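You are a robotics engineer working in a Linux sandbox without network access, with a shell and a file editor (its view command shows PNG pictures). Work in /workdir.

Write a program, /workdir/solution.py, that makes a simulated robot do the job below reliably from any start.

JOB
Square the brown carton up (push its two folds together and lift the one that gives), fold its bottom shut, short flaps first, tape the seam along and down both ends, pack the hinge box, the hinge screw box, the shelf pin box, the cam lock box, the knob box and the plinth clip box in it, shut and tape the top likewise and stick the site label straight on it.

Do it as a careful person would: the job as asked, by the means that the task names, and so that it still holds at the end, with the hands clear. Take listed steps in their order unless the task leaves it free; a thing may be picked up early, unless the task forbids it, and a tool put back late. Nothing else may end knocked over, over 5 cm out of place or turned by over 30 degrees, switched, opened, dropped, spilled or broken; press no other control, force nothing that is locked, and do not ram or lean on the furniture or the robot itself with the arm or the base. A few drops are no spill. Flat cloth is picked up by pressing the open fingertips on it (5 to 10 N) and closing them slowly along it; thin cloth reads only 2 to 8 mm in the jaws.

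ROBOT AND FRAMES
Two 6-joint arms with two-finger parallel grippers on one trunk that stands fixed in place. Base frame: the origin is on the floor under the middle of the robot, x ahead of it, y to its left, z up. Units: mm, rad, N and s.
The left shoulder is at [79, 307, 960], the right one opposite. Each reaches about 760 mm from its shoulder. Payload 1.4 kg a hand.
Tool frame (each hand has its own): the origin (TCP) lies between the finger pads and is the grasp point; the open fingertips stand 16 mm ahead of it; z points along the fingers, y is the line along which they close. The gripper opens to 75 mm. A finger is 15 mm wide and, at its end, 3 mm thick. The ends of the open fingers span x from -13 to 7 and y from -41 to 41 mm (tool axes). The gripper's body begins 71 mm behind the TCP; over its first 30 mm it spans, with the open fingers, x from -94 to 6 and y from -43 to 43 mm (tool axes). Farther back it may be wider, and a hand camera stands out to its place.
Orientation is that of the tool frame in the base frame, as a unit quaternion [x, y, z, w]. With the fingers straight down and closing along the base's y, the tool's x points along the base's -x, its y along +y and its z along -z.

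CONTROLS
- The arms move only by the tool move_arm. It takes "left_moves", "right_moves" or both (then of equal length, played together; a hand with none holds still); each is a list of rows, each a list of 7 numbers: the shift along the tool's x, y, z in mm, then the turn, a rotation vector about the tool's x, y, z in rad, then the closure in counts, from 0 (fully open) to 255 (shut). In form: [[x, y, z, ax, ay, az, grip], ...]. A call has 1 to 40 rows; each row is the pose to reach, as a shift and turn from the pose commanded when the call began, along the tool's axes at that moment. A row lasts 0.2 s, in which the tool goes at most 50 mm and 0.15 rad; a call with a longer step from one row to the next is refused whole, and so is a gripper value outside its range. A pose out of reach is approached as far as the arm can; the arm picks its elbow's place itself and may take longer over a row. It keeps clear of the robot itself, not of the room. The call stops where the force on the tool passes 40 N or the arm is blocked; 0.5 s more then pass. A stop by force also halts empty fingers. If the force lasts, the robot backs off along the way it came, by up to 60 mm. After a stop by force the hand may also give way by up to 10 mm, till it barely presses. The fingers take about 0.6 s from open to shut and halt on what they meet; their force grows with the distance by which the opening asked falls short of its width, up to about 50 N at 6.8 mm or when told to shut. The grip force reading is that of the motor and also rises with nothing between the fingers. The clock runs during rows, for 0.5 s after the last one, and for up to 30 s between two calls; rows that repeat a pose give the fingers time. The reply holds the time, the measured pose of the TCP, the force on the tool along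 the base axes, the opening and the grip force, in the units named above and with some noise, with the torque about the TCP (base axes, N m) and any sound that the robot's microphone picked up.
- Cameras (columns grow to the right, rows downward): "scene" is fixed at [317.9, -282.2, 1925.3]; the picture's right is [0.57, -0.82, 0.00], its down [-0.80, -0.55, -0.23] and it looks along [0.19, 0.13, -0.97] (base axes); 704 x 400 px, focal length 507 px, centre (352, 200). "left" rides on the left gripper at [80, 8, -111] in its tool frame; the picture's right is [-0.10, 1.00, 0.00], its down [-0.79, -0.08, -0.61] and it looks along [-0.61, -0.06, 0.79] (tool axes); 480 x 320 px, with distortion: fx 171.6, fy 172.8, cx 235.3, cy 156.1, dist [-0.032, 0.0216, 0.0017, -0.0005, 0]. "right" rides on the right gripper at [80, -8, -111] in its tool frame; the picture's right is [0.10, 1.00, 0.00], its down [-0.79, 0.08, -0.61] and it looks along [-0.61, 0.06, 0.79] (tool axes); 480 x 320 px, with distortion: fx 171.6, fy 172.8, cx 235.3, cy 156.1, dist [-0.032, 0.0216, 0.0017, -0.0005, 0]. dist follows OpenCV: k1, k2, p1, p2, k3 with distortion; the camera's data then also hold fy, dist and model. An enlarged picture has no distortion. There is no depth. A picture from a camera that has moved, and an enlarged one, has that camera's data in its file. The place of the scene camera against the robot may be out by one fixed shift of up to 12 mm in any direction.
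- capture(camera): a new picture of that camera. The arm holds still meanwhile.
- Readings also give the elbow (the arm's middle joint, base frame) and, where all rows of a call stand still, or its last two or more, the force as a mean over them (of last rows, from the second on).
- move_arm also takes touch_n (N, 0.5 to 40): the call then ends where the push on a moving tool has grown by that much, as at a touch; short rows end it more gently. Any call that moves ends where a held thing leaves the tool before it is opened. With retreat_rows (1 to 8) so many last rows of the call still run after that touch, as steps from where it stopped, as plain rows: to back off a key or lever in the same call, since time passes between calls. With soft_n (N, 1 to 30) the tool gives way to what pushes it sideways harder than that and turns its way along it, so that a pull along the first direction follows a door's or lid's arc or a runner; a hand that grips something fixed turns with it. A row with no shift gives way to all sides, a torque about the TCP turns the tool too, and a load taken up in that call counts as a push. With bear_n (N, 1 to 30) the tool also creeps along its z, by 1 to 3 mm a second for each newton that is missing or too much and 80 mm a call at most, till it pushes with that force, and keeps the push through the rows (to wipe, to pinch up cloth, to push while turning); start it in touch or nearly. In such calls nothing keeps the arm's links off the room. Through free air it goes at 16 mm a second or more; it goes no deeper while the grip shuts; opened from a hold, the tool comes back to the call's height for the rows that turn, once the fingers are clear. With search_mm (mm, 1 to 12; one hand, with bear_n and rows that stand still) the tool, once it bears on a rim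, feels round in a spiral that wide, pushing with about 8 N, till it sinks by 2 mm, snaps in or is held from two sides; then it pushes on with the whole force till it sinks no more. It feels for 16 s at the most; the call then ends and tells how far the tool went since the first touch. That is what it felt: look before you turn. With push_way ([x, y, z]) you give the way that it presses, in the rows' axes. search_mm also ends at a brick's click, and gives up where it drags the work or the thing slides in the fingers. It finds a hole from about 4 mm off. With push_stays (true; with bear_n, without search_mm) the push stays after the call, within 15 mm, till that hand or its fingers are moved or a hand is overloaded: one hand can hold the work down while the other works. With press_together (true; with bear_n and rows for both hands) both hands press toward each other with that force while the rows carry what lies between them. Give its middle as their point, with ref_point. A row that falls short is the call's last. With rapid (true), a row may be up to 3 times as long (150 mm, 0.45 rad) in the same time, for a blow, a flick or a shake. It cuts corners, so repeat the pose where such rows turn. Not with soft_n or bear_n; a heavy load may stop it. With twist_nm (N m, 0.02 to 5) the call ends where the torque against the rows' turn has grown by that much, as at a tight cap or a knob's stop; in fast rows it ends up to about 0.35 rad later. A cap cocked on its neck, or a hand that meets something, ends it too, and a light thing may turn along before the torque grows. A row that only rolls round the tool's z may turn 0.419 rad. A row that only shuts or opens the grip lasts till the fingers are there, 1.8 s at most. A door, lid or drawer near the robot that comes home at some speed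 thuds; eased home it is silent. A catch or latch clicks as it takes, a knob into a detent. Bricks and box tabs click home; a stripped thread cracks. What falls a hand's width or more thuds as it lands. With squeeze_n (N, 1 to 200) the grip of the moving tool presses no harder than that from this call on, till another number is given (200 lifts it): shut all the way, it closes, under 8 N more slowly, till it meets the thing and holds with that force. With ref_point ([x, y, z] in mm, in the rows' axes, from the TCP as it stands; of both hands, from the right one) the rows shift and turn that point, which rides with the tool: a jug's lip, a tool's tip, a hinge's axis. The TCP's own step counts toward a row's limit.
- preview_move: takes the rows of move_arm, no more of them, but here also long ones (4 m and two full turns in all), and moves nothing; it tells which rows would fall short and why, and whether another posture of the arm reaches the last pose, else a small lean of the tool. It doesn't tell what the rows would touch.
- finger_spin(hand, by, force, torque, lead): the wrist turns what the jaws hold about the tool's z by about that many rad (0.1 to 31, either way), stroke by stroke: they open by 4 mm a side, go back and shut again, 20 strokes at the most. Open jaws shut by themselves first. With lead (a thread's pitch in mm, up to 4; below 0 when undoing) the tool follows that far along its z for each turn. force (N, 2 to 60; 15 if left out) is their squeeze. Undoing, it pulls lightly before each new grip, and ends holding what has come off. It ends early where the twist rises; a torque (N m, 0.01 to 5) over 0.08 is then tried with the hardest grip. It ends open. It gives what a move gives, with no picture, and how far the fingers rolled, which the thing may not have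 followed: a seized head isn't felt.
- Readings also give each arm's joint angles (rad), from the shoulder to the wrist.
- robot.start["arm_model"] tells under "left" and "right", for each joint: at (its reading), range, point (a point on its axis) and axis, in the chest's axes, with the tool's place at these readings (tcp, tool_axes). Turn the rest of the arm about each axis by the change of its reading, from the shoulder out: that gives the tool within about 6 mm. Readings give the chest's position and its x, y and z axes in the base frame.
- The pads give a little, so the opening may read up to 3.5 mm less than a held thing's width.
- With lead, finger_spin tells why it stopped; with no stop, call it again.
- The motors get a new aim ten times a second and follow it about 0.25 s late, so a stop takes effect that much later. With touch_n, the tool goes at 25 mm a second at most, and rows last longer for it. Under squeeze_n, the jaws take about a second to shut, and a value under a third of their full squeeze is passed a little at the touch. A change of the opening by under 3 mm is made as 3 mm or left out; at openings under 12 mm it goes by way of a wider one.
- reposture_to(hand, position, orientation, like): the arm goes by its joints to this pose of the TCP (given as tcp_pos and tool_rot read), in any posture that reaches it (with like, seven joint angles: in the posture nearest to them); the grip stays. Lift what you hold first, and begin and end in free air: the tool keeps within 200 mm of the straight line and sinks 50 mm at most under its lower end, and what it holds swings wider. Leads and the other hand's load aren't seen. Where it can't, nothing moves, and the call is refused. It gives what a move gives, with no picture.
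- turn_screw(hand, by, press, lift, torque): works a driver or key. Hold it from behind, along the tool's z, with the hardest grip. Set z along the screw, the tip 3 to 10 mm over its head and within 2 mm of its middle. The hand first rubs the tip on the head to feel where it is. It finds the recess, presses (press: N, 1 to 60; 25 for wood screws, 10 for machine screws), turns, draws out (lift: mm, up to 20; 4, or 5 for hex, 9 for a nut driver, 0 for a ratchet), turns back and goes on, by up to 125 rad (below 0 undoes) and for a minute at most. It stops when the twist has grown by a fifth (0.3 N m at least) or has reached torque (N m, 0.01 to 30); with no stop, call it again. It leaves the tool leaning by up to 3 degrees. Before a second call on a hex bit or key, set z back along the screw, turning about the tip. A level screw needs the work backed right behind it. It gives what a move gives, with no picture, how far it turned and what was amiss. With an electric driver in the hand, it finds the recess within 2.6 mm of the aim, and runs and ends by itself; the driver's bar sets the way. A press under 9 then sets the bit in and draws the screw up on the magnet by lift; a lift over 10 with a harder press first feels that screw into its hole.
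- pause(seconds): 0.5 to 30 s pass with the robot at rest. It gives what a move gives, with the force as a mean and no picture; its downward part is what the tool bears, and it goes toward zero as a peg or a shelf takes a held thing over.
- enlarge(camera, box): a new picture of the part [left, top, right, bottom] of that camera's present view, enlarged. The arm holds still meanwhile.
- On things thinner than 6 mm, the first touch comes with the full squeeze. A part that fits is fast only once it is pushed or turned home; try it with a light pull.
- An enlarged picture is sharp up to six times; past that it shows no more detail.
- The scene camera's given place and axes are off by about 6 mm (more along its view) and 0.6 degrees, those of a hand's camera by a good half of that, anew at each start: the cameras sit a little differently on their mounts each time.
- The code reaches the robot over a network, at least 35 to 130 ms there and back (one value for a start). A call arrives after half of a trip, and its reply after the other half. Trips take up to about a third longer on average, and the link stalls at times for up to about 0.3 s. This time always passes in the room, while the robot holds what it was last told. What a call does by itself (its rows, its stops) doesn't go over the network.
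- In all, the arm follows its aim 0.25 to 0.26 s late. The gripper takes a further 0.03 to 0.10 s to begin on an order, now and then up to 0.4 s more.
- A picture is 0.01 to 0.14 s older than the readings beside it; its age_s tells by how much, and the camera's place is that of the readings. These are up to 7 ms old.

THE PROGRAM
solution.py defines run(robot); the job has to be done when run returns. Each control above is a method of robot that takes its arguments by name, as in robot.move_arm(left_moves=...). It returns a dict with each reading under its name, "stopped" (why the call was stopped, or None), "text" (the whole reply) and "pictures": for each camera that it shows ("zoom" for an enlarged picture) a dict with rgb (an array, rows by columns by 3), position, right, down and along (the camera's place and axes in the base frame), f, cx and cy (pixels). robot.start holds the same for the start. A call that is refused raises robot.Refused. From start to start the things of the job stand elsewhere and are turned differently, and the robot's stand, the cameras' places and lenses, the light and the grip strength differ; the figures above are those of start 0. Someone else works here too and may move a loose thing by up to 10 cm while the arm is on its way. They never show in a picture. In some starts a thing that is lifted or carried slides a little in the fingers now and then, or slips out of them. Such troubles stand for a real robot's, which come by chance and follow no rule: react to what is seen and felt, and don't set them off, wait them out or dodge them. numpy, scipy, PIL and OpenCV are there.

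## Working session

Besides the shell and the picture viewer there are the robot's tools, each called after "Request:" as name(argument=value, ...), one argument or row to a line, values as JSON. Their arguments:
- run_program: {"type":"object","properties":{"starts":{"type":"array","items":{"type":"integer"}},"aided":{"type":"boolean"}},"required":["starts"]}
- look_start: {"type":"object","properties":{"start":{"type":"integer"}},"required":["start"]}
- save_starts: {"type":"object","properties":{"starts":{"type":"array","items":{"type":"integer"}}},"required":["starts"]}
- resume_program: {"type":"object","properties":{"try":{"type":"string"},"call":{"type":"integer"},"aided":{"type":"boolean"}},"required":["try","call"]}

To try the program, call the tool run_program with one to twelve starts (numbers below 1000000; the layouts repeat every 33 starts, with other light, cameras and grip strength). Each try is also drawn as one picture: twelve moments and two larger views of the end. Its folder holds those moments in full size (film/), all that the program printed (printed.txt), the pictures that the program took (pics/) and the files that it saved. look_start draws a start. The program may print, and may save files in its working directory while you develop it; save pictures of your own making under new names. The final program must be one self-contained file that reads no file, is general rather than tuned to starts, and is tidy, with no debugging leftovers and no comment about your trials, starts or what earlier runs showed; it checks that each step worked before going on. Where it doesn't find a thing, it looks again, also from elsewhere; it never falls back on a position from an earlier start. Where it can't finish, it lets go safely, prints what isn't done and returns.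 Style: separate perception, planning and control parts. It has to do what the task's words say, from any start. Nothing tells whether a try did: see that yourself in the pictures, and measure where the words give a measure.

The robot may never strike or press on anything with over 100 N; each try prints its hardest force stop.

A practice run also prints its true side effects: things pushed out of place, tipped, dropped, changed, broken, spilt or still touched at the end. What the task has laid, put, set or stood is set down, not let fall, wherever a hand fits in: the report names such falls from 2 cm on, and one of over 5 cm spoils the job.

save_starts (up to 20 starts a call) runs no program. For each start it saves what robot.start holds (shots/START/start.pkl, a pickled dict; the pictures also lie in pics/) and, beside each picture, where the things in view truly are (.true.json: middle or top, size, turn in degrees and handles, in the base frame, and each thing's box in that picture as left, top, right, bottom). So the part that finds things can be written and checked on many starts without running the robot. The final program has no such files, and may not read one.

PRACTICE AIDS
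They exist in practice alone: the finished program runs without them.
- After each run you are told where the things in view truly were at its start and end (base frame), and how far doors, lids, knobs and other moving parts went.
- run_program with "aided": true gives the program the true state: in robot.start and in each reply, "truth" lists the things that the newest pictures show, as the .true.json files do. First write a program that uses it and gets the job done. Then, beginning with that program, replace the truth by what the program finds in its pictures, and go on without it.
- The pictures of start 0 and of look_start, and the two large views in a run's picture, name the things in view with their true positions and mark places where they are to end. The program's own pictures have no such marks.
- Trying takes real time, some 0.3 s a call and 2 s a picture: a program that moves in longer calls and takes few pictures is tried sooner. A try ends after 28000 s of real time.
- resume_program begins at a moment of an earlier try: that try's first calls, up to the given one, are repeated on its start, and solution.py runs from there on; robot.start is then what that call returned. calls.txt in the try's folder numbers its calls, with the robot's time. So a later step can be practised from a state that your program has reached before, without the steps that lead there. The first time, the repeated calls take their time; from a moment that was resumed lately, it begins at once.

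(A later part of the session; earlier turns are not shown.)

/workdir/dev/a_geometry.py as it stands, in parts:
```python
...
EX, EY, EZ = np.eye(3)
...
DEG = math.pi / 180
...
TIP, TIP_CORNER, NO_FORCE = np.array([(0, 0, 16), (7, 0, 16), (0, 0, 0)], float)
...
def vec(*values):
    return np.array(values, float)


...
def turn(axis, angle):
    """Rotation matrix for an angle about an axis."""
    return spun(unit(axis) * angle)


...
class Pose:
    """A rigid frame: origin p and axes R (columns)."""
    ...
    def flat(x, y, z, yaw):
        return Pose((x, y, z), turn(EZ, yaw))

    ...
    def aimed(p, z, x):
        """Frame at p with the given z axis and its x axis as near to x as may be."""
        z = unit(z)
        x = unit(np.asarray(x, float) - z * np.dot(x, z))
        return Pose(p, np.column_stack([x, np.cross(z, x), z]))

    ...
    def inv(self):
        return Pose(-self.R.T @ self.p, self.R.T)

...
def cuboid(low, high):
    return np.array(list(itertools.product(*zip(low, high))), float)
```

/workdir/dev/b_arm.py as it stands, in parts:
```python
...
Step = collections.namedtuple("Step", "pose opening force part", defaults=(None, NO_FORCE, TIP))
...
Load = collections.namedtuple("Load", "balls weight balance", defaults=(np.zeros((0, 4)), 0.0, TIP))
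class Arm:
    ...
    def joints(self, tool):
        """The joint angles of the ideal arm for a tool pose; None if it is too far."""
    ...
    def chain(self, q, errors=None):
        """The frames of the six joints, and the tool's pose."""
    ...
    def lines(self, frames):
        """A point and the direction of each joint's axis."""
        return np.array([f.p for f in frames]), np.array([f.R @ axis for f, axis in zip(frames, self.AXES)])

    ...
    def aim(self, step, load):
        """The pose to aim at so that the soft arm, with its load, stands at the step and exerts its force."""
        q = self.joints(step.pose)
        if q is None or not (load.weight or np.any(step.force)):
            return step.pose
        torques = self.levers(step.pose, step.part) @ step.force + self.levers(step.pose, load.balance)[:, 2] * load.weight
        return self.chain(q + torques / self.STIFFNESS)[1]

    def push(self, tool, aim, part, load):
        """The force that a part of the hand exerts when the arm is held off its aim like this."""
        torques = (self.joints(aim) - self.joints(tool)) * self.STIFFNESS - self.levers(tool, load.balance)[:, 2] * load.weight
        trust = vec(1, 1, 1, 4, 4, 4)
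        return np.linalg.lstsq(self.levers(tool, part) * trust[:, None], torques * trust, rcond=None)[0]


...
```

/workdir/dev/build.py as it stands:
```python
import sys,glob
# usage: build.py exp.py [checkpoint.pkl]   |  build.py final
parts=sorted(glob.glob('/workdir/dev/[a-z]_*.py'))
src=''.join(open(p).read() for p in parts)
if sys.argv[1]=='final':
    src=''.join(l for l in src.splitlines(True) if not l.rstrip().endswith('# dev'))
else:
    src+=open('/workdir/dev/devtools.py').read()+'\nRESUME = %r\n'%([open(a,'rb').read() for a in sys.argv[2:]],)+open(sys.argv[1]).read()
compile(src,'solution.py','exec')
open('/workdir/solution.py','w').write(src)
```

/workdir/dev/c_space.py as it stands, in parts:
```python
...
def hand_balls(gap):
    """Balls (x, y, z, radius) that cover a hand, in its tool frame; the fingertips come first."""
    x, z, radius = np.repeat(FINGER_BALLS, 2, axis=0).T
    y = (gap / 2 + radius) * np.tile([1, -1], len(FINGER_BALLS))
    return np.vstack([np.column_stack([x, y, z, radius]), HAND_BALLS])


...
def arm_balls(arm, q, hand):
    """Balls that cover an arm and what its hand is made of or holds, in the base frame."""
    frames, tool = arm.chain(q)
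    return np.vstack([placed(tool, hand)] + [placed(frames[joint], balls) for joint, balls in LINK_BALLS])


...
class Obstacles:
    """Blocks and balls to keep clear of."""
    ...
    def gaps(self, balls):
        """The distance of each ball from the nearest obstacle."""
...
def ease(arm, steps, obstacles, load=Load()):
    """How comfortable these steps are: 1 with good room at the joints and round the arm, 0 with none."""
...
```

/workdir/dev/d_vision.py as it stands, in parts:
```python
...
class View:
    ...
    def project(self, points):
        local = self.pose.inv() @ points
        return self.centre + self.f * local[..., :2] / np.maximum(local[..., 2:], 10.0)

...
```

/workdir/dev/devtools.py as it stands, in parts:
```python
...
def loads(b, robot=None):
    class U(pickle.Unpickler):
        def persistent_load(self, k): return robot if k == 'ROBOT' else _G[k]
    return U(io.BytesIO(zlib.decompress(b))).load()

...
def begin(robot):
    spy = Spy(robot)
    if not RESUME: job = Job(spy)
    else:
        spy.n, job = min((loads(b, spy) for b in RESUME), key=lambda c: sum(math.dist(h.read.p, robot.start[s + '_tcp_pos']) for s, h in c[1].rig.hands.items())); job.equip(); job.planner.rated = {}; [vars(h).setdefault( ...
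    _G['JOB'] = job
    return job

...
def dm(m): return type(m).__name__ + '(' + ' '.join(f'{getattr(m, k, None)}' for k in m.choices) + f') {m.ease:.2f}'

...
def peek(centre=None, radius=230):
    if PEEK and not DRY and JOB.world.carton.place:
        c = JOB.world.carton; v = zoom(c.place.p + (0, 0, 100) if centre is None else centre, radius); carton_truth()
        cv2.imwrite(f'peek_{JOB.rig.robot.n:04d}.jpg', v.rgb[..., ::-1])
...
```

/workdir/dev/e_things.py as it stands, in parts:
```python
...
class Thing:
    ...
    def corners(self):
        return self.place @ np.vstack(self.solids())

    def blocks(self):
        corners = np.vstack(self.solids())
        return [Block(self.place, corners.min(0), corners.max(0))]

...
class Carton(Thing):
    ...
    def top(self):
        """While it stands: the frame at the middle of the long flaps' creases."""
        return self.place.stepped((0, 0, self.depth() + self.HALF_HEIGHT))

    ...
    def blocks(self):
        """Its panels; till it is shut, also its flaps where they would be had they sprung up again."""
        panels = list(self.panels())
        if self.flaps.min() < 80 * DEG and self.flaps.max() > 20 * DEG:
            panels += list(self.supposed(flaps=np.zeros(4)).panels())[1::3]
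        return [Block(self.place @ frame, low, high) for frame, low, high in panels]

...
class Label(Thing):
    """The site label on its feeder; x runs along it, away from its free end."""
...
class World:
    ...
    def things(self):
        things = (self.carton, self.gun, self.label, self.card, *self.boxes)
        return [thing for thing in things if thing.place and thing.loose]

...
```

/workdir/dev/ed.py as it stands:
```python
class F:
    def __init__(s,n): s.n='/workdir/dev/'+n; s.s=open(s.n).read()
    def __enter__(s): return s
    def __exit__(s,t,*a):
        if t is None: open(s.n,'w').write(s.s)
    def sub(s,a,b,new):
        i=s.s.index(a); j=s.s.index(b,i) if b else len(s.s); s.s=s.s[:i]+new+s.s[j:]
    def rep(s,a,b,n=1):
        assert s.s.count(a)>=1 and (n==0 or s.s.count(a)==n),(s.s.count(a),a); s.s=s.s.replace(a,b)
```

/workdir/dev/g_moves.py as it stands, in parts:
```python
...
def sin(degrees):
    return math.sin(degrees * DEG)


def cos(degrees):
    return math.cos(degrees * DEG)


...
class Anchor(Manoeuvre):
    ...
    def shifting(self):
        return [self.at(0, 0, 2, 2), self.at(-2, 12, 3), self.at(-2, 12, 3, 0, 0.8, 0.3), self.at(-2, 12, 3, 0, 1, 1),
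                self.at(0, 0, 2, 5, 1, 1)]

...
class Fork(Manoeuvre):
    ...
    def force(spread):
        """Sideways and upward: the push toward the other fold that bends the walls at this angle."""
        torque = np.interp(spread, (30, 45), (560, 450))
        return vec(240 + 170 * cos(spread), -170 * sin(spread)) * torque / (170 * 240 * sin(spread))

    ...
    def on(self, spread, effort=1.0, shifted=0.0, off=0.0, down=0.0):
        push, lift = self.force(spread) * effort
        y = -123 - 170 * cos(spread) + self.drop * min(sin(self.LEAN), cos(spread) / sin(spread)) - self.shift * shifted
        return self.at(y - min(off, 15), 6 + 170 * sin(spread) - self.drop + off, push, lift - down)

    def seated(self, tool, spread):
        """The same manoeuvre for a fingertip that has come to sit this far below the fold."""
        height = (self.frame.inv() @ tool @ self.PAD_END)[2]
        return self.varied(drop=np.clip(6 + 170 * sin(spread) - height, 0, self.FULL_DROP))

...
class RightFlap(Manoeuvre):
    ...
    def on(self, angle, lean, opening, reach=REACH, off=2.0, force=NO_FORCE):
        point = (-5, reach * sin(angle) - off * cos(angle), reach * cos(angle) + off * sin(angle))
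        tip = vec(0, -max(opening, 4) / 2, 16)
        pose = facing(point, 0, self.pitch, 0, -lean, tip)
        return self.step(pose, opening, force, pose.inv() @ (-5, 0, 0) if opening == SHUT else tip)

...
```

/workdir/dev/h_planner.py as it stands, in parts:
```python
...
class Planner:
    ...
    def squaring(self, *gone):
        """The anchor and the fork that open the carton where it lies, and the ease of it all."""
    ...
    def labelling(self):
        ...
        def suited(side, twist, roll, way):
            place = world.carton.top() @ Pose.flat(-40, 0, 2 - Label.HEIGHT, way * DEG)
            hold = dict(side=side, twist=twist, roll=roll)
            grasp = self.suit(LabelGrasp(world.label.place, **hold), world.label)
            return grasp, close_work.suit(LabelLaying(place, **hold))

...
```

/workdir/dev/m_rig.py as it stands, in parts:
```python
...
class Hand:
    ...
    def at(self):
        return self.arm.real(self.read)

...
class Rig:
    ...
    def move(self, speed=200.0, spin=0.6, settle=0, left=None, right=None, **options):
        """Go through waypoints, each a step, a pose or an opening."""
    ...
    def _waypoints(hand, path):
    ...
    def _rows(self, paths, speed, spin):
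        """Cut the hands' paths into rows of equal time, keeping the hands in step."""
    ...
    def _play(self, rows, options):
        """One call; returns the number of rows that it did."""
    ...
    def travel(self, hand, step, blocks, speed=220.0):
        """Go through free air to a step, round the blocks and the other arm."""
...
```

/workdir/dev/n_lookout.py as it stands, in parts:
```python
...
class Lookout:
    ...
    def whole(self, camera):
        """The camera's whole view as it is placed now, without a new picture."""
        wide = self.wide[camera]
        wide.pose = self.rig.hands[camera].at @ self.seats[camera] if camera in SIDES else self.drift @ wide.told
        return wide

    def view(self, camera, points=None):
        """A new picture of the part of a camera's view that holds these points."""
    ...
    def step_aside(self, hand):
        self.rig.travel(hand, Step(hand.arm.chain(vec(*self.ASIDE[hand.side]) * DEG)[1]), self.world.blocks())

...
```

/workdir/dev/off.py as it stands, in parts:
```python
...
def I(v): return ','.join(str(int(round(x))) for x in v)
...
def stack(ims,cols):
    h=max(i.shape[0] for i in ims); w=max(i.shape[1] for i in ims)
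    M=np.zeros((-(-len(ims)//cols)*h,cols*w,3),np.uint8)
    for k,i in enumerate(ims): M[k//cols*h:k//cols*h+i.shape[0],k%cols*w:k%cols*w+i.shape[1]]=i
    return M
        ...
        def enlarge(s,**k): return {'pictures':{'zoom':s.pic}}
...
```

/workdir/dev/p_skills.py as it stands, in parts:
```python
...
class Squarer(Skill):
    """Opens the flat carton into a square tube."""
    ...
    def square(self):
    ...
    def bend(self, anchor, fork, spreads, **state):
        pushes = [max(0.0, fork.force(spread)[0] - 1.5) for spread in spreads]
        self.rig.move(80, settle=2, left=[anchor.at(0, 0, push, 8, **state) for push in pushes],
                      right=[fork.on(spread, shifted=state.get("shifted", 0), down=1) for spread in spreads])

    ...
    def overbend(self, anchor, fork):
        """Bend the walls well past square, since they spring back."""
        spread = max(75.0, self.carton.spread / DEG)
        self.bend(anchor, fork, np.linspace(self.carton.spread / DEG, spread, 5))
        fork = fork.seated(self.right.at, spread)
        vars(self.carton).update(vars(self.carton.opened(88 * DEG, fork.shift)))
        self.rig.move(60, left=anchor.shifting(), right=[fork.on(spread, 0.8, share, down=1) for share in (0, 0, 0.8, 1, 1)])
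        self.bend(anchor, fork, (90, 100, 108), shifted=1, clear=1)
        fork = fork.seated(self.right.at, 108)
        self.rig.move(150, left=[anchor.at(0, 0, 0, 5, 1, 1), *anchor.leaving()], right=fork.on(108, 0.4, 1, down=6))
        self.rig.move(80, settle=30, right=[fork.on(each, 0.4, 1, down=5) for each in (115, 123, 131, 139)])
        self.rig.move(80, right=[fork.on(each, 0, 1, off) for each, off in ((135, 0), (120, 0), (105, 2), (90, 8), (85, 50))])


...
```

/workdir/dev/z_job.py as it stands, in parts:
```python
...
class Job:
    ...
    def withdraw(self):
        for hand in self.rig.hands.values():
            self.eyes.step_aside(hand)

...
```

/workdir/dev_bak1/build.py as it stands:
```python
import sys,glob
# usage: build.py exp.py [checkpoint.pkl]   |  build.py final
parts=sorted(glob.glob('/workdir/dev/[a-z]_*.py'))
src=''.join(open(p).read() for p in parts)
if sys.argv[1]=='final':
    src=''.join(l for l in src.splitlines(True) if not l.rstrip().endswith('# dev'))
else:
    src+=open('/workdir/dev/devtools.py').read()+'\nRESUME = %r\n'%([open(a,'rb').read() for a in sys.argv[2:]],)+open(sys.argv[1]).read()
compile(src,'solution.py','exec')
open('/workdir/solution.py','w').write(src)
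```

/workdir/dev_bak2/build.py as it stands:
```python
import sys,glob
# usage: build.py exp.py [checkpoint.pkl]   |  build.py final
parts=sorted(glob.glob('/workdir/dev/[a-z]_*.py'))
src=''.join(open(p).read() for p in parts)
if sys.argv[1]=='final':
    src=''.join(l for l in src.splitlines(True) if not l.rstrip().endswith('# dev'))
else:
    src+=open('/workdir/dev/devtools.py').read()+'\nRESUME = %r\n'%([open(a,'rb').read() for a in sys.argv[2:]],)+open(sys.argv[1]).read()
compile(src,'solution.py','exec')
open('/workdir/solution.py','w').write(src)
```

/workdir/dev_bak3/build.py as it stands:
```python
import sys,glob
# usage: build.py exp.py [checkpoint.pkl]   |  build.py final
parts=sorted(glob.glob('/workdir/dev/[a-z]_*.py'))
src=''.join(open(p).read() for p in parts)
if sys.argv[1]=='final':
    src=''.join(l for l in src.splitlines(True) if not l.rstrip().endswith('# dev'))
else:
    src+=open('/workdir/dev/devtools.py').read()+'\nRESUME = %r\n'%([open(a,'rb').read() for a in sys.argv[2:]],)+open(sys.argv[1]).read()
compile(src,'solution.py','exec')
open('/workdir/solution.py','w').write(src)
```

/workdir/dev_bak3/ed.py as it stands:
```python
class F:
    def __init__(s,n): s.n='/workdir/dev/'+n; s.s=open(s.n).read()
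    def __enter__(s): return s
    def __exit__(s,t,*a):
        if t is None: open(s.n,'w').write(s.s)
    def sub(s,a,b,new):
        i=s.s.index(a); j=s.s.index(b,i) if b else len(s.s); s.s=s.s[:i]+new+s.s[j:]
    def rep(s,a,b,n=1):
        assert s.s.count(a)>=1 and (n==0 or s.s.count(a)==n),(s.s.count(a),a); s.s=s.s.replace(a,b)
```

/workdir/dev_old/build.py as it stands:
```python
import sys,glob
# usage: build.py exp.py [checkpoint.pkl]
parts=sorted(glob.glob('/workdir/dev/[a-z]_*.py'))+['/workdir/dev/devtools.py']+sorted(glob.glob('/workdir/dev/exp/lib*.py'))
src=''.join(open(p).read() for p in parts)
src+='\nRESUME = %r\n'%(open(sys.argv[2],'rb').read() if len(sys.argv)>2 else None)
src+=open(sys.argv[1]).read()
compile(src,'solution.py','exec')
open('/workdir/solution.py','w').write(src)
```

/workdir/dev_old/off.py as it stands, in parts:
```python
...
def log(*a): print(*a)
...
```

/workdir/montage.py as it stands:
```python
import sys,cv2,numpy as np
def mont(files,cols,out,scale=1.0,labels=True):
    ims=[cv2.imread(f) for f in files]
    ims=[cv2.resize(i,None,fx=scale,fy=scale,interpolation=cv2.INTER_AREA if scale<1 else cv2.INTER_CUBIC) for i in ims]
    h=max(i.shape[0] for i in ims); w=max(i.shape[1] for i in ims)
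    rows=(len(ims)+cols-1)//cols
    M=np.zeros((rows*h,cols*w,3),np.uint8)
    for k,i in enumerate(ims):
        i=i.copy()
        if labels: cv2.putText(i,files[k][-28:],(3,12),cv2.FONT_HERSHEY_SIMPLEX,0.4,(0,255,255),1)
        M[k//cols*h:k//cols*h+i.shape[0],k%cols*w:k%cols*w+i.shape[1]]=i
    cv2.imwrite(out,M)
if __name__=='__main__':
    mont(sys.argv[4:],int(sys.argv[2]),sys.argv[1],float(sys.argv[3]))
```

```bash
cd /workdir; export OMP_NUM_THREADS=1; cat > /tmp/a1.py <<'E'
exec(open('/workdir/dev/off.py').read())
import re
for d in sorted(glob.glob('/workdir/runs/08[156]_start*')):
    L=open(d+'/log.txt').read().split('\n')
    k=[i for i,l in enumerate(L) if l.startswith('plan Fork')][0]
    n=int(re.match(r'\[(\d+)\]',L[k+1])[1])
    _,job=loads(open(d+'/cp_01.pkl','rb').read()); job.planner.rated={}
    c,_=loads(open(f'{d}/saw_{n:04d}.pkl','rb').read()); job.world.carton.place=c.place
    g=[int(re.match(r'\[(\d+)\]',l)[1]) for l in L[:k] if 'saw tape gun' in l and l.startswith('[')]
    if g: job.world.gun.place=loads(open(f'{d}/saw_{g[-1]:04d}.pkl','rb').read())[0].place
    a,f,e=job.planner.squaring(); arm=job.rig.left.arm
    out=[]
    for s in a.shifting()[3:]:
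        q=arm.joints(arm.aim(s,Load()))-arm.offsets
        pts,ax=arm.lines(arm.chain(q)[0]); J=np.hstack([np.cross(ax,arm.chain(q)[1].p-pts)/1000,ax])
        out.append(f'bend {(q[2]-math.atan2(60,245))/DEG:.0f} q {I(q/DEG)} gain {I(np.linalg.norm(np.linalg.inv(J)[:3],axis=0))}')
    print(d[-11:],L[k][5:],'|',dm(a),a.shift,a.along,out[-1], 'STOP' if any('passed its limit' in l for l in L[k:k+8]) else '')
E
timeout 550 python3 /tmp/a1.py
```

```text
/081_start0 Fork(64) 1.00 Anchor(55 22) 0.90 | Anchor(55 22) 0.90 75 -32 bend 45 q -45,77,58,0,-2,-61 gain 2,5,10,6,1,1 
/081_start1 Fork(80) 0.67 Anchor(85 22) 0.86 | Anchor(85 22) 0.86 25 0 bend 95 q -28,47,109,-7,-34,-36 gain 2,4,5,4,1,3 
081_start10 Fork(56) 1.00 Anchor(55 22) 0.97 | Anchor(55 22) 0.97 75 -18 bend 56 q -50,72,70,-8,4,-61 gain 2,5,8,5,1,1 
081_start12 Fork(56) 1.00 Anchor(55 22) 0.97 | Anchor(55 22) 0.97 100 -32 bend 54 q -45,73,68,-7,4,-64 gain 2,5,9,5,1,1 STOP
081_start13 Fork(64) 1.00 Anchor(55 22) 0.97 | Anchor(55 22) 0.97 25 -32 bend 103 q -53,51,116,-35,6,-60 gain 3,4,5,4,2,2 
081_start14 Fork(72) 1.00 Anchor(55 22) 0.97 | Anchor(55 22) 0.97 100 -18 bend 42 q -42,77,56,-3,-11,-51 gain 2,6,11,6,1,1 
/081_start6 Fork(64) 1.00 Anchor(75 22) 0.91 | Anchor(75 22) 0.91 75 -18 bend 51 q -39,72,65,10,-29,-42 gain 2,5,9,5,1,2 
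/081_start7 Fork(64) 1.00 Anchor(85 22) 0.86 | Anchor(85 22) 0.86 50 0 bend 84 q -29,56,97,0,-35,-37 gain 2,4,6,4,1,2 
085_start12 Fork(56) 1.00 Anchor(55 22) 0.56 | Anchor(55 22) 0.56 50 -18 bend 77 q -37,62,90,-19,-2,-60 gain 2,4,6,4,2,1 
085_start13 Fork(72) 1.00 Anchor(55 22) 0.97 | Anchor(55 22) 0.97 25 -32 bend 102 q -53,51,116,-34,6,-60 gain 3,4,5,4,2,2 
085_start15 Fork(72) 1.00 Anchor(55 22) 0.95 | Anchor(55 22) 0.95 75 -32 bend 109 q -41,50,123,-41,-4,-57 gain 3,4,5,4,2,2 
085_start16 Fork(56) 0.37 Anchor(65 22) 0.95 | Anchor(65 22) 0.95 25 -32 bend 80 q -50,58,94,-19,8,-72 gain 2,4,6,4,2,1 
085_start17 Fork(64) 1.00 Anchor(55 22) 0.51 | Anchor(55 22) 0.51 100 -18 bend 60 q -51,70,74,-9,1,-58 gain 2,4,8,5,1,1 
085_start18 Fork(72) 1.00 Anchor(85 22) 0.86 | Anchor(85 22) 0.86 0 0 bend 68 q -38,62,82,4,-30,-46 gain 2,4,7,4,1,2 
085_start19 Fork(56) 0.87 Anchor(75 22) 0.91 | Anchor(75 22) 0.91 50 32 bend 78 q -39,60,92,-12,-7,-68 gain 2,4,6,4,1,2 
085_start35 Fork(56) 1.00 Anchor(85 22) 0.86 | Anchor(85 22) 0.86 50 -18 bend 63 q -43,65,77,0,-14,-68 gain 2,4,7,4,1,2 
086_start17 Fork(64) 0.97 Anchor(55 22) 0.61 | Anchor(55 22) 0.61 100 -18 bend 60 q -51,70,74,-10,2,-59 gain 2,4,8,5,1,1 STOP
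086_start18 Fork(80) 1.00 Anchor(55 22) 0.97 | Anchor(55 22) 0.97 0 0 bend 110 q -45,48,124,-42,-4,-57 gain 3,4,5,4,2,2 
086_start33 Fork(64) 1.00 Anchor(55 22) 0.84 | Anchor(55 22) 0.84 75 -32 bend 44 q -45,78,58,-1,-2,-61 gain 2,5,10,6,1,1 
086_start36 Fork(64) 0.93 Anchor(65 32) 0.95 | Anchor(65 32) 0.95 50 0 bend 46 q -44,76,60,3,-5,-56 gain 2,5,10,6,1,1 
086_start37 Fork(56) 1.00 Anchor(85 22) 0.86 | Anchor(85 22) 0.86 25 -32 bend 57 q -34,68,71,13,-31,-45 gain 2,5,8,5,1,2 
086_start38 Fork(64) 1.00 Anchor(55 22) 0.97 | Anchor(55 22) 0.97 100 -18 bend 79 q -46,62,93,-23,2,-59 gain 2,4,6,4,2,1 
086_start41 Fork(64) 0.45 Anchor(75 22) 0.91 | Anchor(75 22) 0.91 50 32 bend 95 q -34,51,109,-23,-10,-64 gain 2,4,5,4,2,2 
086_start42 Fork(56) 1.00 Anchor(65 22) 0.95 | Anchor(65 22) 0.95 75 0 bend 64 q -46,68,78,-7,-8,-60 gain 2,4,7,4,1,2 
```

```bash
cd /workdir; export OMP_NUM_THREADS=1; grep -h "passed its limit" runs/0[78]*/log.txt | grep '!!' | cut -c1-90;  cat > /tmp/a2.py <<'E'
exec(open('/workdir/dev/off.py').read())
import re
for d in ('/workdir/runs/081_start12','/workdir/runs/086_start17','/workdir/runs/086_start38'):
    L=open(d+'/log.txt').read().split('\n')
    k=[i for i,l in enumerate(L) if l.startswith('plan Fork')][0]
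    n=int(re.match(r'\[(\d+)\]',L[k+1])[1])
    _,job=loads(open(d+'/cp_01.pkl','rb').read()); job.planner.rated={}
    c,_=loads(open(f'{d}/saw_{n:04d}.pkl','rb').read()); job.world.carton.place=c.place
    g=[int(re.match(r'\[(\d+)\]',l)[1]) for l in L[:k] if 'saw tape gun' in l and l.startswith('[')]
    if g: job.world.gun.place=loads(open(f'{d}/saw_{g[-1]:04d}.pkl','rb').read())[0].place
    a,f,e=job.planner.squaring(); rig=job.rig; arm=rig.left.arm
    rig.left.aim=arm.aim(a.at(0,0,max(0,f.force(75)[0]-1.5),8),Load()); rig.right.aim=rig.right.arm.aim(f.on(75,down=1),Load())
    P={rig.left:rig._waypoints(rig.left,a.shifting()),rig.right:rig._waypoints(rig.right,[f.on(75, 0.8, share, down=1) for share in (0, 0, 0.8, 1, 1)])}
    R=rig._rows(P,60,0.6)
    print(d[-11:],len(R[rig.left]),[I(a.frame.inv()@p@TIP_CORNER) for p,_ in R[rig.left]][-8:])
    w=job.world
    B=arm_balls(arm,arm.joints(a.shifting()[-1].pose),hand_balls(0))
    print({t.name[:8]:round(Obstacles(t.blocks()).gaps(B).min()) for t in w.things()},'stand',round(Obstacles(w.STAND).gaps(B).min()),'low',I(np.sort(B[:,2]-B[:,3]-740)[:10]))
E
timeout 550 python3 /tmp/a2.py
```

```text
   !! 78 stopped in row 17 (left hand): the force on the tool passed its limit at 40 N (th
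   !! 112 stopped in row 18 (left hand): the force on the tool passed its limit at 40 N (t
   !! 89 stopped in row 18 (left hand): the force on the tool passed its limit at 40 N (th
081_start12 24 ['-39,6,28', '-41,10,19', '-44,16,8', '-47,21,-3', '-49,26,-13', '-52,31,-24', '-55,37,-35', '-58,42,-45']
{'carton': -4, 'tape gun': 341, 'site lab': 135, 'instruct': 223, 'hinge bo': 166, 'hinge sc': 163, 'shelf pi': 92, 'cam lock': 255, 'knob box': 32, 'plinth c': 331} stand 72 low 0,3,4,7,8,13,15,18,22,23
086_start17 24 ['-24,7,28', '-27,10,19', '-29,15,9', '-32,21,-2', '-35,26,-12', '-38,31,-22', '-41,36,-33', '-44,41,-43']
{'carton': -4, 'tape gun': 370, 'site lab': 47, 'instruct': 191, 'hinge bo': 91, 'hinge sc': 193, 'shelf pi': 22, 'cam lock': 124, 'knob box': 73, 'plinth c': 188} stand 72 low -3,1,2,5,5,11,12,15,19,21
086_start38 23 ['-22,10,28', '-24,9,24', '-27,14,13', '-30,19,3', '-33,25,-7', '-36,30,-17', '-39,36,-28', '-42,41,-38']
{'carton': -4, 'tape gun': 350, 'site lab': 54, 'instruct': 242, 'hinge bo': 215, 'hinge sc': 102, 'shelf pi': 197, 'cam lock': 256, 'knob box': 122, 'plinth c': 54} stand 71 low -2,1,2,6,6,12,13,16,20,22
```

```bash
cd /workdir/dev; cat > exp/b.py <<'E'
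FIRST=1; LAST=1
def overbend(self, anchor, fork):
    spread = 75.0
    self.bend(anchor, fork, np.linspace(self.carton.spread / DEG, spread, 5))
    fork = fork.seated(self.right.at, spread)
    rig=self.rig
    P={rig.left:rig._waypoints(rig.left,anchor.shifting()),rig.right:rig._waypoints(rig.right,[fork.on(spread, 0.8, share, down=1) for share in (0, 0, 0.8, 1, 1)])}
    R=rig._rows(P,60,0.6)
    note=rig.note
    def note2(r):
        note(r); log('tip',fork.frame.inv()@rig.left.at@TIP_CORNER,'aim',fork.frame.inv()@rig.left.aim@TIP_CORNER,'F',r['left_contact_force'],'push',I(rig.left.push(TIP_CORNER)),'q',I(np.array(r['left_joint angles'])/DEG),'Fr',r['right_contact_force']); return r
    rig.note=note2
    for a,b in ((0,5),(5,10),(10,14),(14,16),(16,17),(17,18),(18,20),(20,24)):
        rig._play({h:R[h][a:b] for h in R},{})
        if b in (14,17,20): peek(); cv2.imwrite(f'left_{b}.jpg',self.eyes.view('left').rgb[...,::-1])
    raise SystemExit
Squarer.overbend=overbend
def run(robot):
    job=begin(robot)
    try: job.squarer.square()
    except SystemExit: pass
E
python3 build.py exp/b.py ../runs/086_start17/cp_01.pkl; grep "checkpoint 01" ../runs/086_start17/log.txt
```

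```text
== checkpoint 01 call 63 t103 -> square
```

Request:
resume_program(
  try="086_start17",
  call=63,
  aided=true,
)

```text
start 17: the program ran to its end; ended at 161 s after 39 calls; force stops 0; side effects: site carton right is still touched; site carton back is still touched; site carton left is still touched; picture: runs/087_start17/film.png
truly, at the start (base frame, mm): hinge box middle [295.0, 4.0, 758.0], turned -2.0 degrees; brown carton inside top [423.0, -253.0, 828.0], turned -98.0 degrees; hinge screw box middle [313.0, 170.0, 756.0], turned -57.0 degrees; shelf pin box middle [395.0, -95.0, 754.0], turned 96.0 degrees; cam lock box middle [392.0, 70.0, 757.0], turned -88.0 degrees; knob box middle [392.0, -9.0, 759.0], turned -92.0 degrees; plinth clip box middle [408.0, 165.0, 757.0], turned -151.0 degrees; site label middle [515.0, -25.0, 815.0], turned -90.0 degrees; brown carton left bottom flap middle [383.0, -212.0, 749.0], turned to 0.0 degrees (shut 90.0, open 0.0); brown carton front bottom flap middle [374.0, -246.0, 742.0], turned to 0.0 degrees (shut 90.0, open 0.0); brown carton left wall middle [472.0, -224.0, 749.0], turned to 2.0 degrees (shut 90.0, open 0.0); brown carton back bottom flap middle [351.0, -415.0, 752.0], turned to 0.0 degrees (shut 90.0, open 0.0); brown carton back wall middle [444.0, -427.0, 752.0], turned to 178.0 degrees (shut 90.0, open 0.0); brown carton left top flap middle [561.0, -237.0, 749.0], turned to 0.0 degrees (shut 90.0, open 0.0); brown carton front top flap middle [560.0, -272.0, 742.0], turned to 0.0 degrees (shut 90.0, open 0.0); label feeder middle [541.0, -25.0, 777.0], turned -90.0 degrees
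truly, at the end (base frame, mm): brown carton middle [458.0, -341.0, 742.0], turned -95.0 degrees; hinge box middle [295.0, 4.0, 758.0], turned -2.0 degrees; brown carton inside top [414.0, -338.0, 829.0], turned -95.0 degrees; hinge screw box middle [313.0, 170.0, 756.0], turned -57.0 degrees; shelf pin box middle [394.0, -96.0, 754.0], turned 95.0 degrees; cam lock box middle [392.0, 70.0, 757.0], turned -88.0 degrees; knob box middle [392.0, -9.0, 759.0], turned -92.0 degrees; plinth clip box middle [408.0, 165.0, 757.0], turned -151.0 degrees; site label middle [515.0, -25.0, 815.0], turned -90.0 degrees; brown carton left wall middle [465.0, -251.0, 824.0], turned to 68.3 degrees (shut 90.0, open 0.0); brown carton back wall middle [453.0, -404.0, 904.0], turned to 111.7 degrees (shut 90.0, open 0.0); brown carton left bottom flap middle [376.0, -244.0, 824.0], turned to 0.0 degrees (shut 90.0, open 0.0); brown carton right wall middle [446.0, -494.0, 822.0], turned to 68.3 degrees (shut 90.0, open 0.0); brown carton back bottom flap middle [360.0, -397.0, 904.0], turned to 0.0 degrees (shut 90.0, open 0.0); brown carton right bottom flap middle [356.0, -487.0, 822.0], turned to -0.0 degrees (shut 90.0, open 0.0); brown carton left top flap middle [555.0, -259.0, 824.0], turned to 0.0 degrees (shut 90.0, open 0.0)
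truly, parts that move: brown carton left bottom flap turns from 90 (shut) to 0 (open) degrees: 0 at the start, 0 to 0 on the way, 0 at the end; brown carton front bottom flap turns from 90 (shut) to 0 (open) degrees: 0 at the start, 0 to 0 on the way, 0 at the end; brown carton left wall turns from 90 (shut) to 0 (open) degrees: 2 at the start, 2 to 69.3 on the way, 68.3 at the end; brown carton back bottom flap turns from 90 (shut) to 0 (open) degrees: 0 at the start, 0 to 0 on the way, 0 at the end; brown carton back wall turns from 90 (shut) to 0 (open) degrees: 178 at the start, 110.7 to 178 on the way, 111.7 at the end; brown carton left top flap turns from 90 (shut) to 0 (open) degrees: 0 at the start, 0 to 0 on the way, 0 at the end; brown carton front top flap turns from 90 (shut) to 0 (open) degrees: 0 at the start, 0 to 0 on the way, 0 at the end; brown carton back top flap turns from 90 (shut) to 0 (open) degrees: 0 at the start, 0 to 0 on the way, 0 at the end
```

```bash
cd /workdir; grep -E "^tip|truth" runs/087_start17/log.txt | tail -12 | cut -c1-200; python3 montage.py /tmp/m.jpg 2 1.0 runs/087_start17/peek_*.jpg runs/087_start17/left_17.jpg
```

```text
    truth: carton 459,-257,742 yaw -93.0 tilt 0, bw 178, lw 2
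tip [-19.2 129.5   1.8] aim [-55.4 149.9 -48. ] F [1.4, -0.1, 2.3] push 1,-3,-10 q 47,56,0,81,6,101,45 Fr [-0.8, -2.5, 2.3]
tip [-22.2 109.9   3.9] aim [-27.2 118.5  -5.3] F [-2.4, 7.0, -0.7] push 1,-2,-2 q 49,58,0,77,8,101,47 Fr [-1.7, -1.8, 2.7]
tip [-19.1  65.4   3.2] aim [-20.3  78.3  26.4] F [-3.9, 8.4, 2.6] push -3,4,9 q 51,65,0,65,12,101,51 Fr [-1.9, 0.2, 1.6]
    truth: carton 460,-311,742 yaw -94.0 tilt 0, bw 112, lw 68
tip [-18.9  42.4   4.4] aim [-21.8  31.5  27.5] F [3.5, -0.5, -0.5] push -5,7,8 q 51,65,0,69,1,96,55 Fr [-1.3, -0.6, 3.3]
tip [-17.9  34.1   3.9] aim [-23.2  13.6  27.7] F [-4.7, 9.0, 1.8] push -4,4,4 q 50,65,0,73,-8,93,59 Fr [-2.2, -1.7, 2.6]
    truth: carton 458,-341,742 yaw -94.0 tilt 0, bw 112, lw 68
tip [-18.2  34.    3.6] aim [-24.1   6.9  27.9] F [-1.7, 4.5, 0.9] push 0,-5,-1 q 50,65,0,74,-10,93,59 Fr [-1.5, -1.8, 4.1]
tip [-18.9  34.2   2.7] aim [-26.6  10.2  19.2] F [-1.4, 6.6, 4.4] push 1,-6,-2 q 50,65,0,75,-11,93,59 Fr [-1.0, -1.0, 2.0]
    truth: carton 458,-341,742 yaw -94.0 tilt 0, bw 112, lw 68
tip [-19.3  34.6   1.3] aim [-32.2  20.5  -1.5] F [-3.5, 9.1, 10.6] push 2,-7,-5 q 50,66,0,74,-10,92,59 Fr [-1.3, -1.3, 2.0]
```

View /tmp/m.jpg

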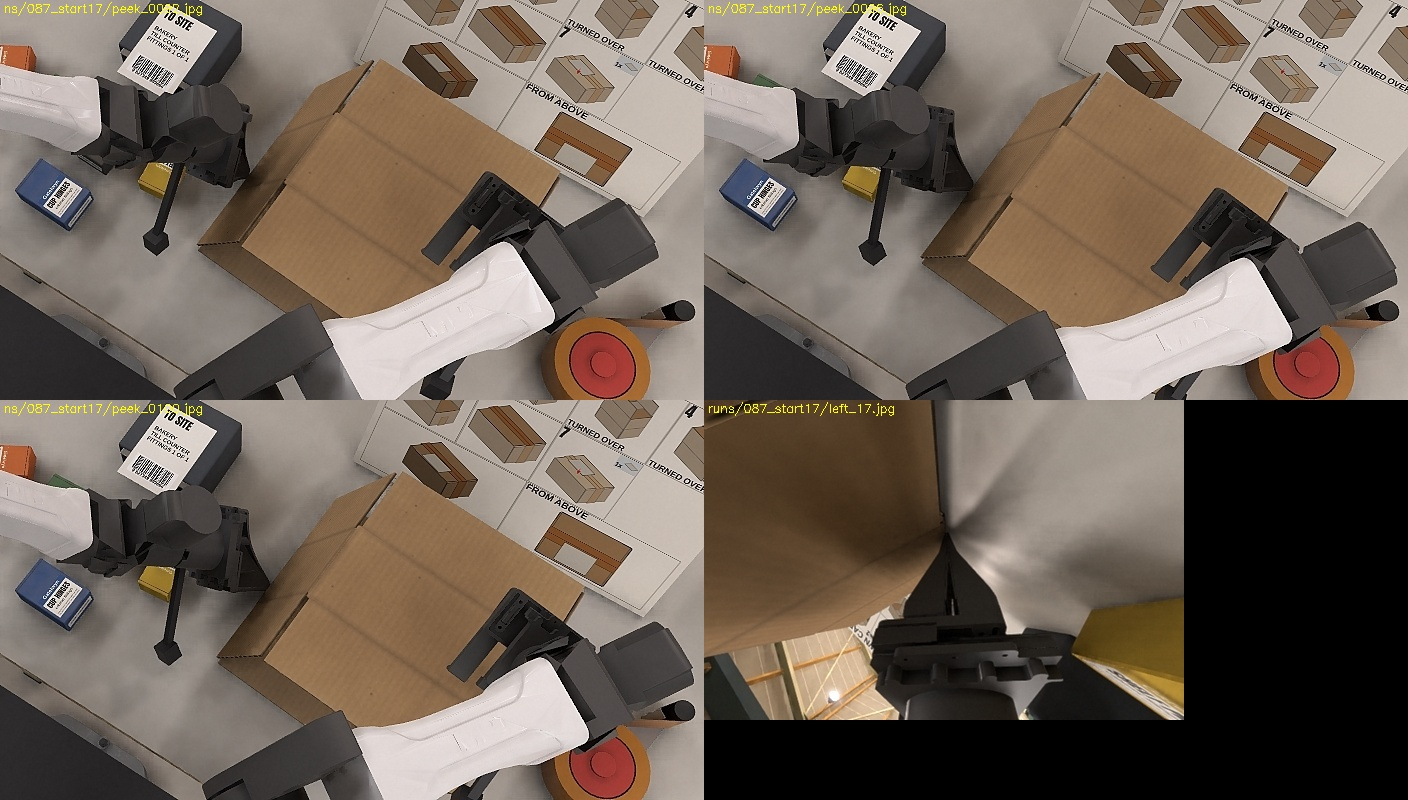

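```bash
cd /workdir/dev; cat > /tmp/e1.py <<'E'
exec(open('/workdir/dev/ed.py').read())
with F('p_skills.py') as f:
    f.rep('''self.rig.move(60, left=anchor.shifting(), right=[fork.on(spread, 0.8, share, down=1) for share in (0, 0, 0.8, 1, 1)])''',
'''self.rig.move(40, 0.2, left=anchor.shifting(),
                      right=[fork.on(spread, 0.8, share, down=1) for share in (0, 0, 0.8, 1, 1)])''')
with F('h_planner.py') as f:
    f.rep('Pose.flat(-40, 0, 2 - Label.HEIGHT','Pose.flat(-37, 0, 2 - Label.HEIGHT')
E
python3 /tmp/e1.py; cd ..; ls runs/086_start33/pics | head -8; ls pics | head; ls runs/086_start33/pics | wc -l
```

```text
000_left.json
000_left.png
000_right.json
000_right.png
000_scene.json
000_scene.png
006_zoom.json
006_zoom.png
474
```

```bash
cd /workdir/dev; grep "checkpoint 21" ../runs/086_start33/log.txt; awk '/^class Card/{p=1} /^class World/{p=0} p' e_things.py; awk '/^class Glance/{p=1} /^class Slide/{p=0} p' g_moves.py; cat > exp/b.py <<'E'
def run(robot):
    job=begin(robot); e=job.eyes; c=job.world.carton
    job.withdraw()
    card=job.world.card
    C=card.corners(); log(C)
    v=e.view('scene',C); cv2.imwrite('card.png',v.rgb[...,::-1])
    lo,hi=e.whole('scene').project(C).min(0),e.whole('scene').project(C).max(0)
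    k=0
    for y in np.linspace(lo[1],hi[1]-67,3):
        for x in np.linspace(lo[0],hi[0]-118,2):
            r=job.rig.robot.enlarge(camera='scene',box=[int(max(x,0)),int(max(y,0)),int(max(x,0))+118,int(max(y,0))+67]); cv2.imwrite(f'card{k}.png',np.array(r['pictures']['zoom']['rgb'],np.uint8)[...,::-1]); k+=1
    for hand,y,b in ((job.rig.right,-121,90),(job.rig.left,121,-90)):
        p=c.top()@(0,y,-45)
        for pitch in (40,55,65,75):
            pose=Pose.aimed(np.zeros(3),c.top().R@vec(0,sin(b)*cos(pitch),-sin(pitch)),EZ)
            ok=False
            for roll in (0,45,-45,90,-90,180):
                cam=Pose(p-pose.R[:,2]*260,pose.R@turn(EZ,roll*DEG)); tool=cam@e.seats[hand.side].inv()
                if ease(hand.arm,[Step(tool,0.0)],Obstacles(job.world.blocks()),Load())>0.2: ok=True; break
            if ok: break
        log(hand.side,ok,pitch,roll)
        if ok:
            job.rig.travel(hand,Step(tool),job.world.blocks())
            v=e.view(hand.side,c.top()@cuboid((-90,y,-100),(90,y,10))); cv2.imwrite(f'end_{hand.side}.png',v.rgb[...,::-1])
            us,vs=np.meshgrid(np.arange(-90,90,0.3),np.arange(10,-105,-0.3))
            px=v.project(c.top()@np.stack([us,us*0+y,vs],-1)).astype('f4'); im=cv2.remap(v.rgb[...,::-1].copy(),px[...,0],px[...,1],cv2.INTER_CUBIC)
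            for z in range(0,-101,-10): cv2.line(im,(0,int((10-z)/0.3)),(30,int((10-z)/0.3)),(0,255,0),1)
            cv2.imwrite(f'wall_{hand.side}.png',im)
            e.step_aside(hand)
E
python3 build.py exp/b.py ../runs/086_start33/cp_21.pkl
```

```text
== checkpoint 21 call 624 t980
class Card(Thing):
    """The leaning instruction card, known by its brown drawings; x points to its back."""

    LEAN = Pose((0, 0, 0), turn(EY, 27 * DEG))
    DRAWINGS = ((148, 226), (49, 234), (-52, 237), (-151, 239), (148, 142), (49, 145), (-52, 135), (100, 53), (-102, 49))
    grid = 4.0

    def __init__(self):
        disc = Pose.aimed((0, 0, 0), EX, EY) @ ring(28)
        super().__init__("instruction card", [self.LEAN @ (disc + (0, y, z)) for y, z in self.DRAWINGS])

    def evidence(self, view):
        red, blue, _ = view.tone
        return (ramp(red, 0.02, 0.06) * ramp(blue, -0.03, -0.09)).astype(np.float32)

    def blocks(self):
        return [Block(self.place @ self.LEAN, (-5, -215, 0), (60, 215, 302))]


def table_colour(views, height):
    """The colour of the table: the commonest light grey where the work lies."""
    colours = []
    for view in views:
        pixels = view.project(plane_grid(Pose((500, -170, height)), (130, 420), 6))
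        colours.append(sample(view.rgb, pixels)[sample(view.hidden, pixels, 1.0) < 0.1].astype(float))
    colours = np.vstack(colours)
    return np.median(colours[(np.ptp(colours, axis=1) < 0.27 * colours.max(1)) & (colours.max(1) > 60)], 0)


def table_edge(views, height, things):
    """The x of the table's near edge: the line, near the nearest thing, at which plain table ends in most views."""
    nearest = min(thing.corners()[:, 0].min() + 35 * isinstance(thing, Carton) for thing in things)
    points = plane_grid(Pose((nearest - 45, -150, height)), (55, 450), 2)
    steps = np.zeros(points.shape[1])
    for view in views:
        pixels, hidden = view.project(points), view.hidden.copy()
        for thing in things:
            fill_hull(hidden, view.project(thing.corners()))
        red, blue, light = tone = np.array([sample(part.astype(np.float32), pixels) for part in view.tone])
        plain = ndimage.minimum_filter1d(sample(hidden, pixels, 1.0) < 0.1, 9, axis=1)
        plain &= np.roll((np.hypot(red, blue) < 0.08) & (np.abs(light) < 0.4), -5, axis=1)
        change = np.sum(np.clip(ndimage.gaussian_filter1d(tone, 1.0, axis=2, order=1), -0.03, 0.03) * plain, 1)
        steps += np.sqrt(np.linalg.norm(change, axis=0))
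    return points[0, np.argmax(steps), 0]


class Glance(Manoeuvre):
    """A hand's camera looks at the origin of the frame from that hand's side of the table."""

    choices = dict(distance=(400, 480, 320, 560), slope=(40, 28, 52, 18), bearing=(65, 45, 85, 25, 105), roll=(90, 0, 180))

    def outline(self):
        bearing = -self.bearing if self.side == "left" else self.bearing
        camera = facing((0, 0, 0), bearing, self.slope, self.roll).stepped((0, 0, -self.distance))
        return [self.step(camera @ self.camera.inv(), OPEN)]
```

Request:
resume_program(
  try="086_start33",
  call=624,
  aided=true,
)

```text
start 33: the program ran to its end; ended at 1021 s after 20 calls; force stops 0; side effects: none; picture: runs/088_start33/film.png
truly, at the start (base frame, mm): hinge box middle [407.0, 112.0, 758.0], turned -112.0 degrees; brown carton inside top [500.0, -270.0, 828.0], turned -90.0 degrees; hinge screw box middle [386.0, -28.0, 756.0], turned 164.0 degrees; shelf pin box middle [461.0, -96.0, 754.0], turned -159.0 degrees; cam lock box middle [628.0, 78.0, 757.0], turned -86.0 degrees; knob box middle [531.0, 67.0, 759.0], turned -2.0 degrees; plinth clip box middle [542.0, -88.0, 757.0], turned -89.0 degrees; site label middle [665.0, -25.0, 815.0], turned -90.0 degrees; brown carton left bottom flap middle [455.0, -235.0, 749.0], turned to 0.0 degrees (shut 90.0, open 0.0); brown carton front bottom flap middle [451.0, -270.0, 742.0], turned to 0.0 degrees (shut 90.0, open 0.0); brown carton left wall middle [545.0, -235.0, 749.0], turned to 2.0 degrees (shut 90.0, open 0.0); brown carton back bottom flap middle [451.0, -440.0, 752.0], turned to 0.0 degrees (shut 90.0, open 0.0); brown carton back wall middle [545.0, -440.0, 752.0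], turned to 178.0 degrees (shut 90.0, open 0.0); brown carton left top flap middle [635.0, -235.0, 749.0], turned to 0.0 degrees (shut 90.0, open 0.0); brown carton front top flap middle [639.0, -270.0, 742.0], turned to 0.0 degrees (shut 90.0, open 0.0)
truly, at the end (base frame, mm): brown carton middle [547.0, -275.0, 792.0], turned -66.0 degrees; hinge box middle [467.0, -382.0, 765.0], turned -158.0 degrees; hinge screw box middle [532.0, -366.0, 763.0], turned 23.0 degrees; shelf pin box middle [438.0, -315.0, 759.0], turned -154.0 degrees; knob box middle [444.0, -325.0, 799.0], turned -158.0 degrees; plinth clip box middle [499.0, -315.0, 797.0], turned -154.0 degrees; site label middle [432.0, -329.0, 845.0], turned -156.0 degrees
truly, parts that move: brown carton left bottom flap turns from 90 (shut) to 0 (open) degrees: 0 at the start, 0 to 165.1 on the way, 89.7 at the end; brown carton front bottom flap turns from 90 (shut) to 0 (open) degrees: 0 at the start, -1.5 to 90.3 on the way, 90 at the end; brown carton left wall turns from 90 (shut) to 0 (open) degrees: 2 at the start, 2 to 135 on the way, 89.4 at the end; brown carton back bottom flap turns from 90 (shut) to 0 (open) degrees: 0 at the start, -2.2 to 90.3 on the way, 90 at the end; brown carton back wall turns from 90 (shut) to 0 (open) degrees: 178 at the start, 45 to 178 on the way, 90.6 at the end; brown carton left top flap turns from 90 (shut) to 0 (open) degrees: 0 at the start, -4.5 to 163 on the way, 90 at the end; brown carton front top flap turns from 90 (shut) to 0 (open) degrees: 0 at the start, -2.1 to 90.3 on the way, 90.2 at the end; brown carton back top flap turns from 90 (shut) to 0 (open) degrees: 0 at the start, -0.9 to 90.3 on the way, 90.2 at the end
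```

```bash
cd /workdir; tail -2 runs/088_start33/log.txt; d=runs/088_start33; python3 montage.py /tmp/m.jpg 2 1.0 $d/wall_*.png $d/end_*.png; python3 - <<'E'
import cv2
im=cv2.imread('/workdir/runs/088_start33/card.png'); M=cv2.getRotationMatrix2D((352,200),-55,2.2); M[:,2]+=(150,200)
cv2.imwrite('/tmp/card.jpg',cv2.warpAffine(im,M,(1000,800),flags=cv2.INTER_CUBIC))
E
```

```text
right True 75 -90
left True 40 0
```

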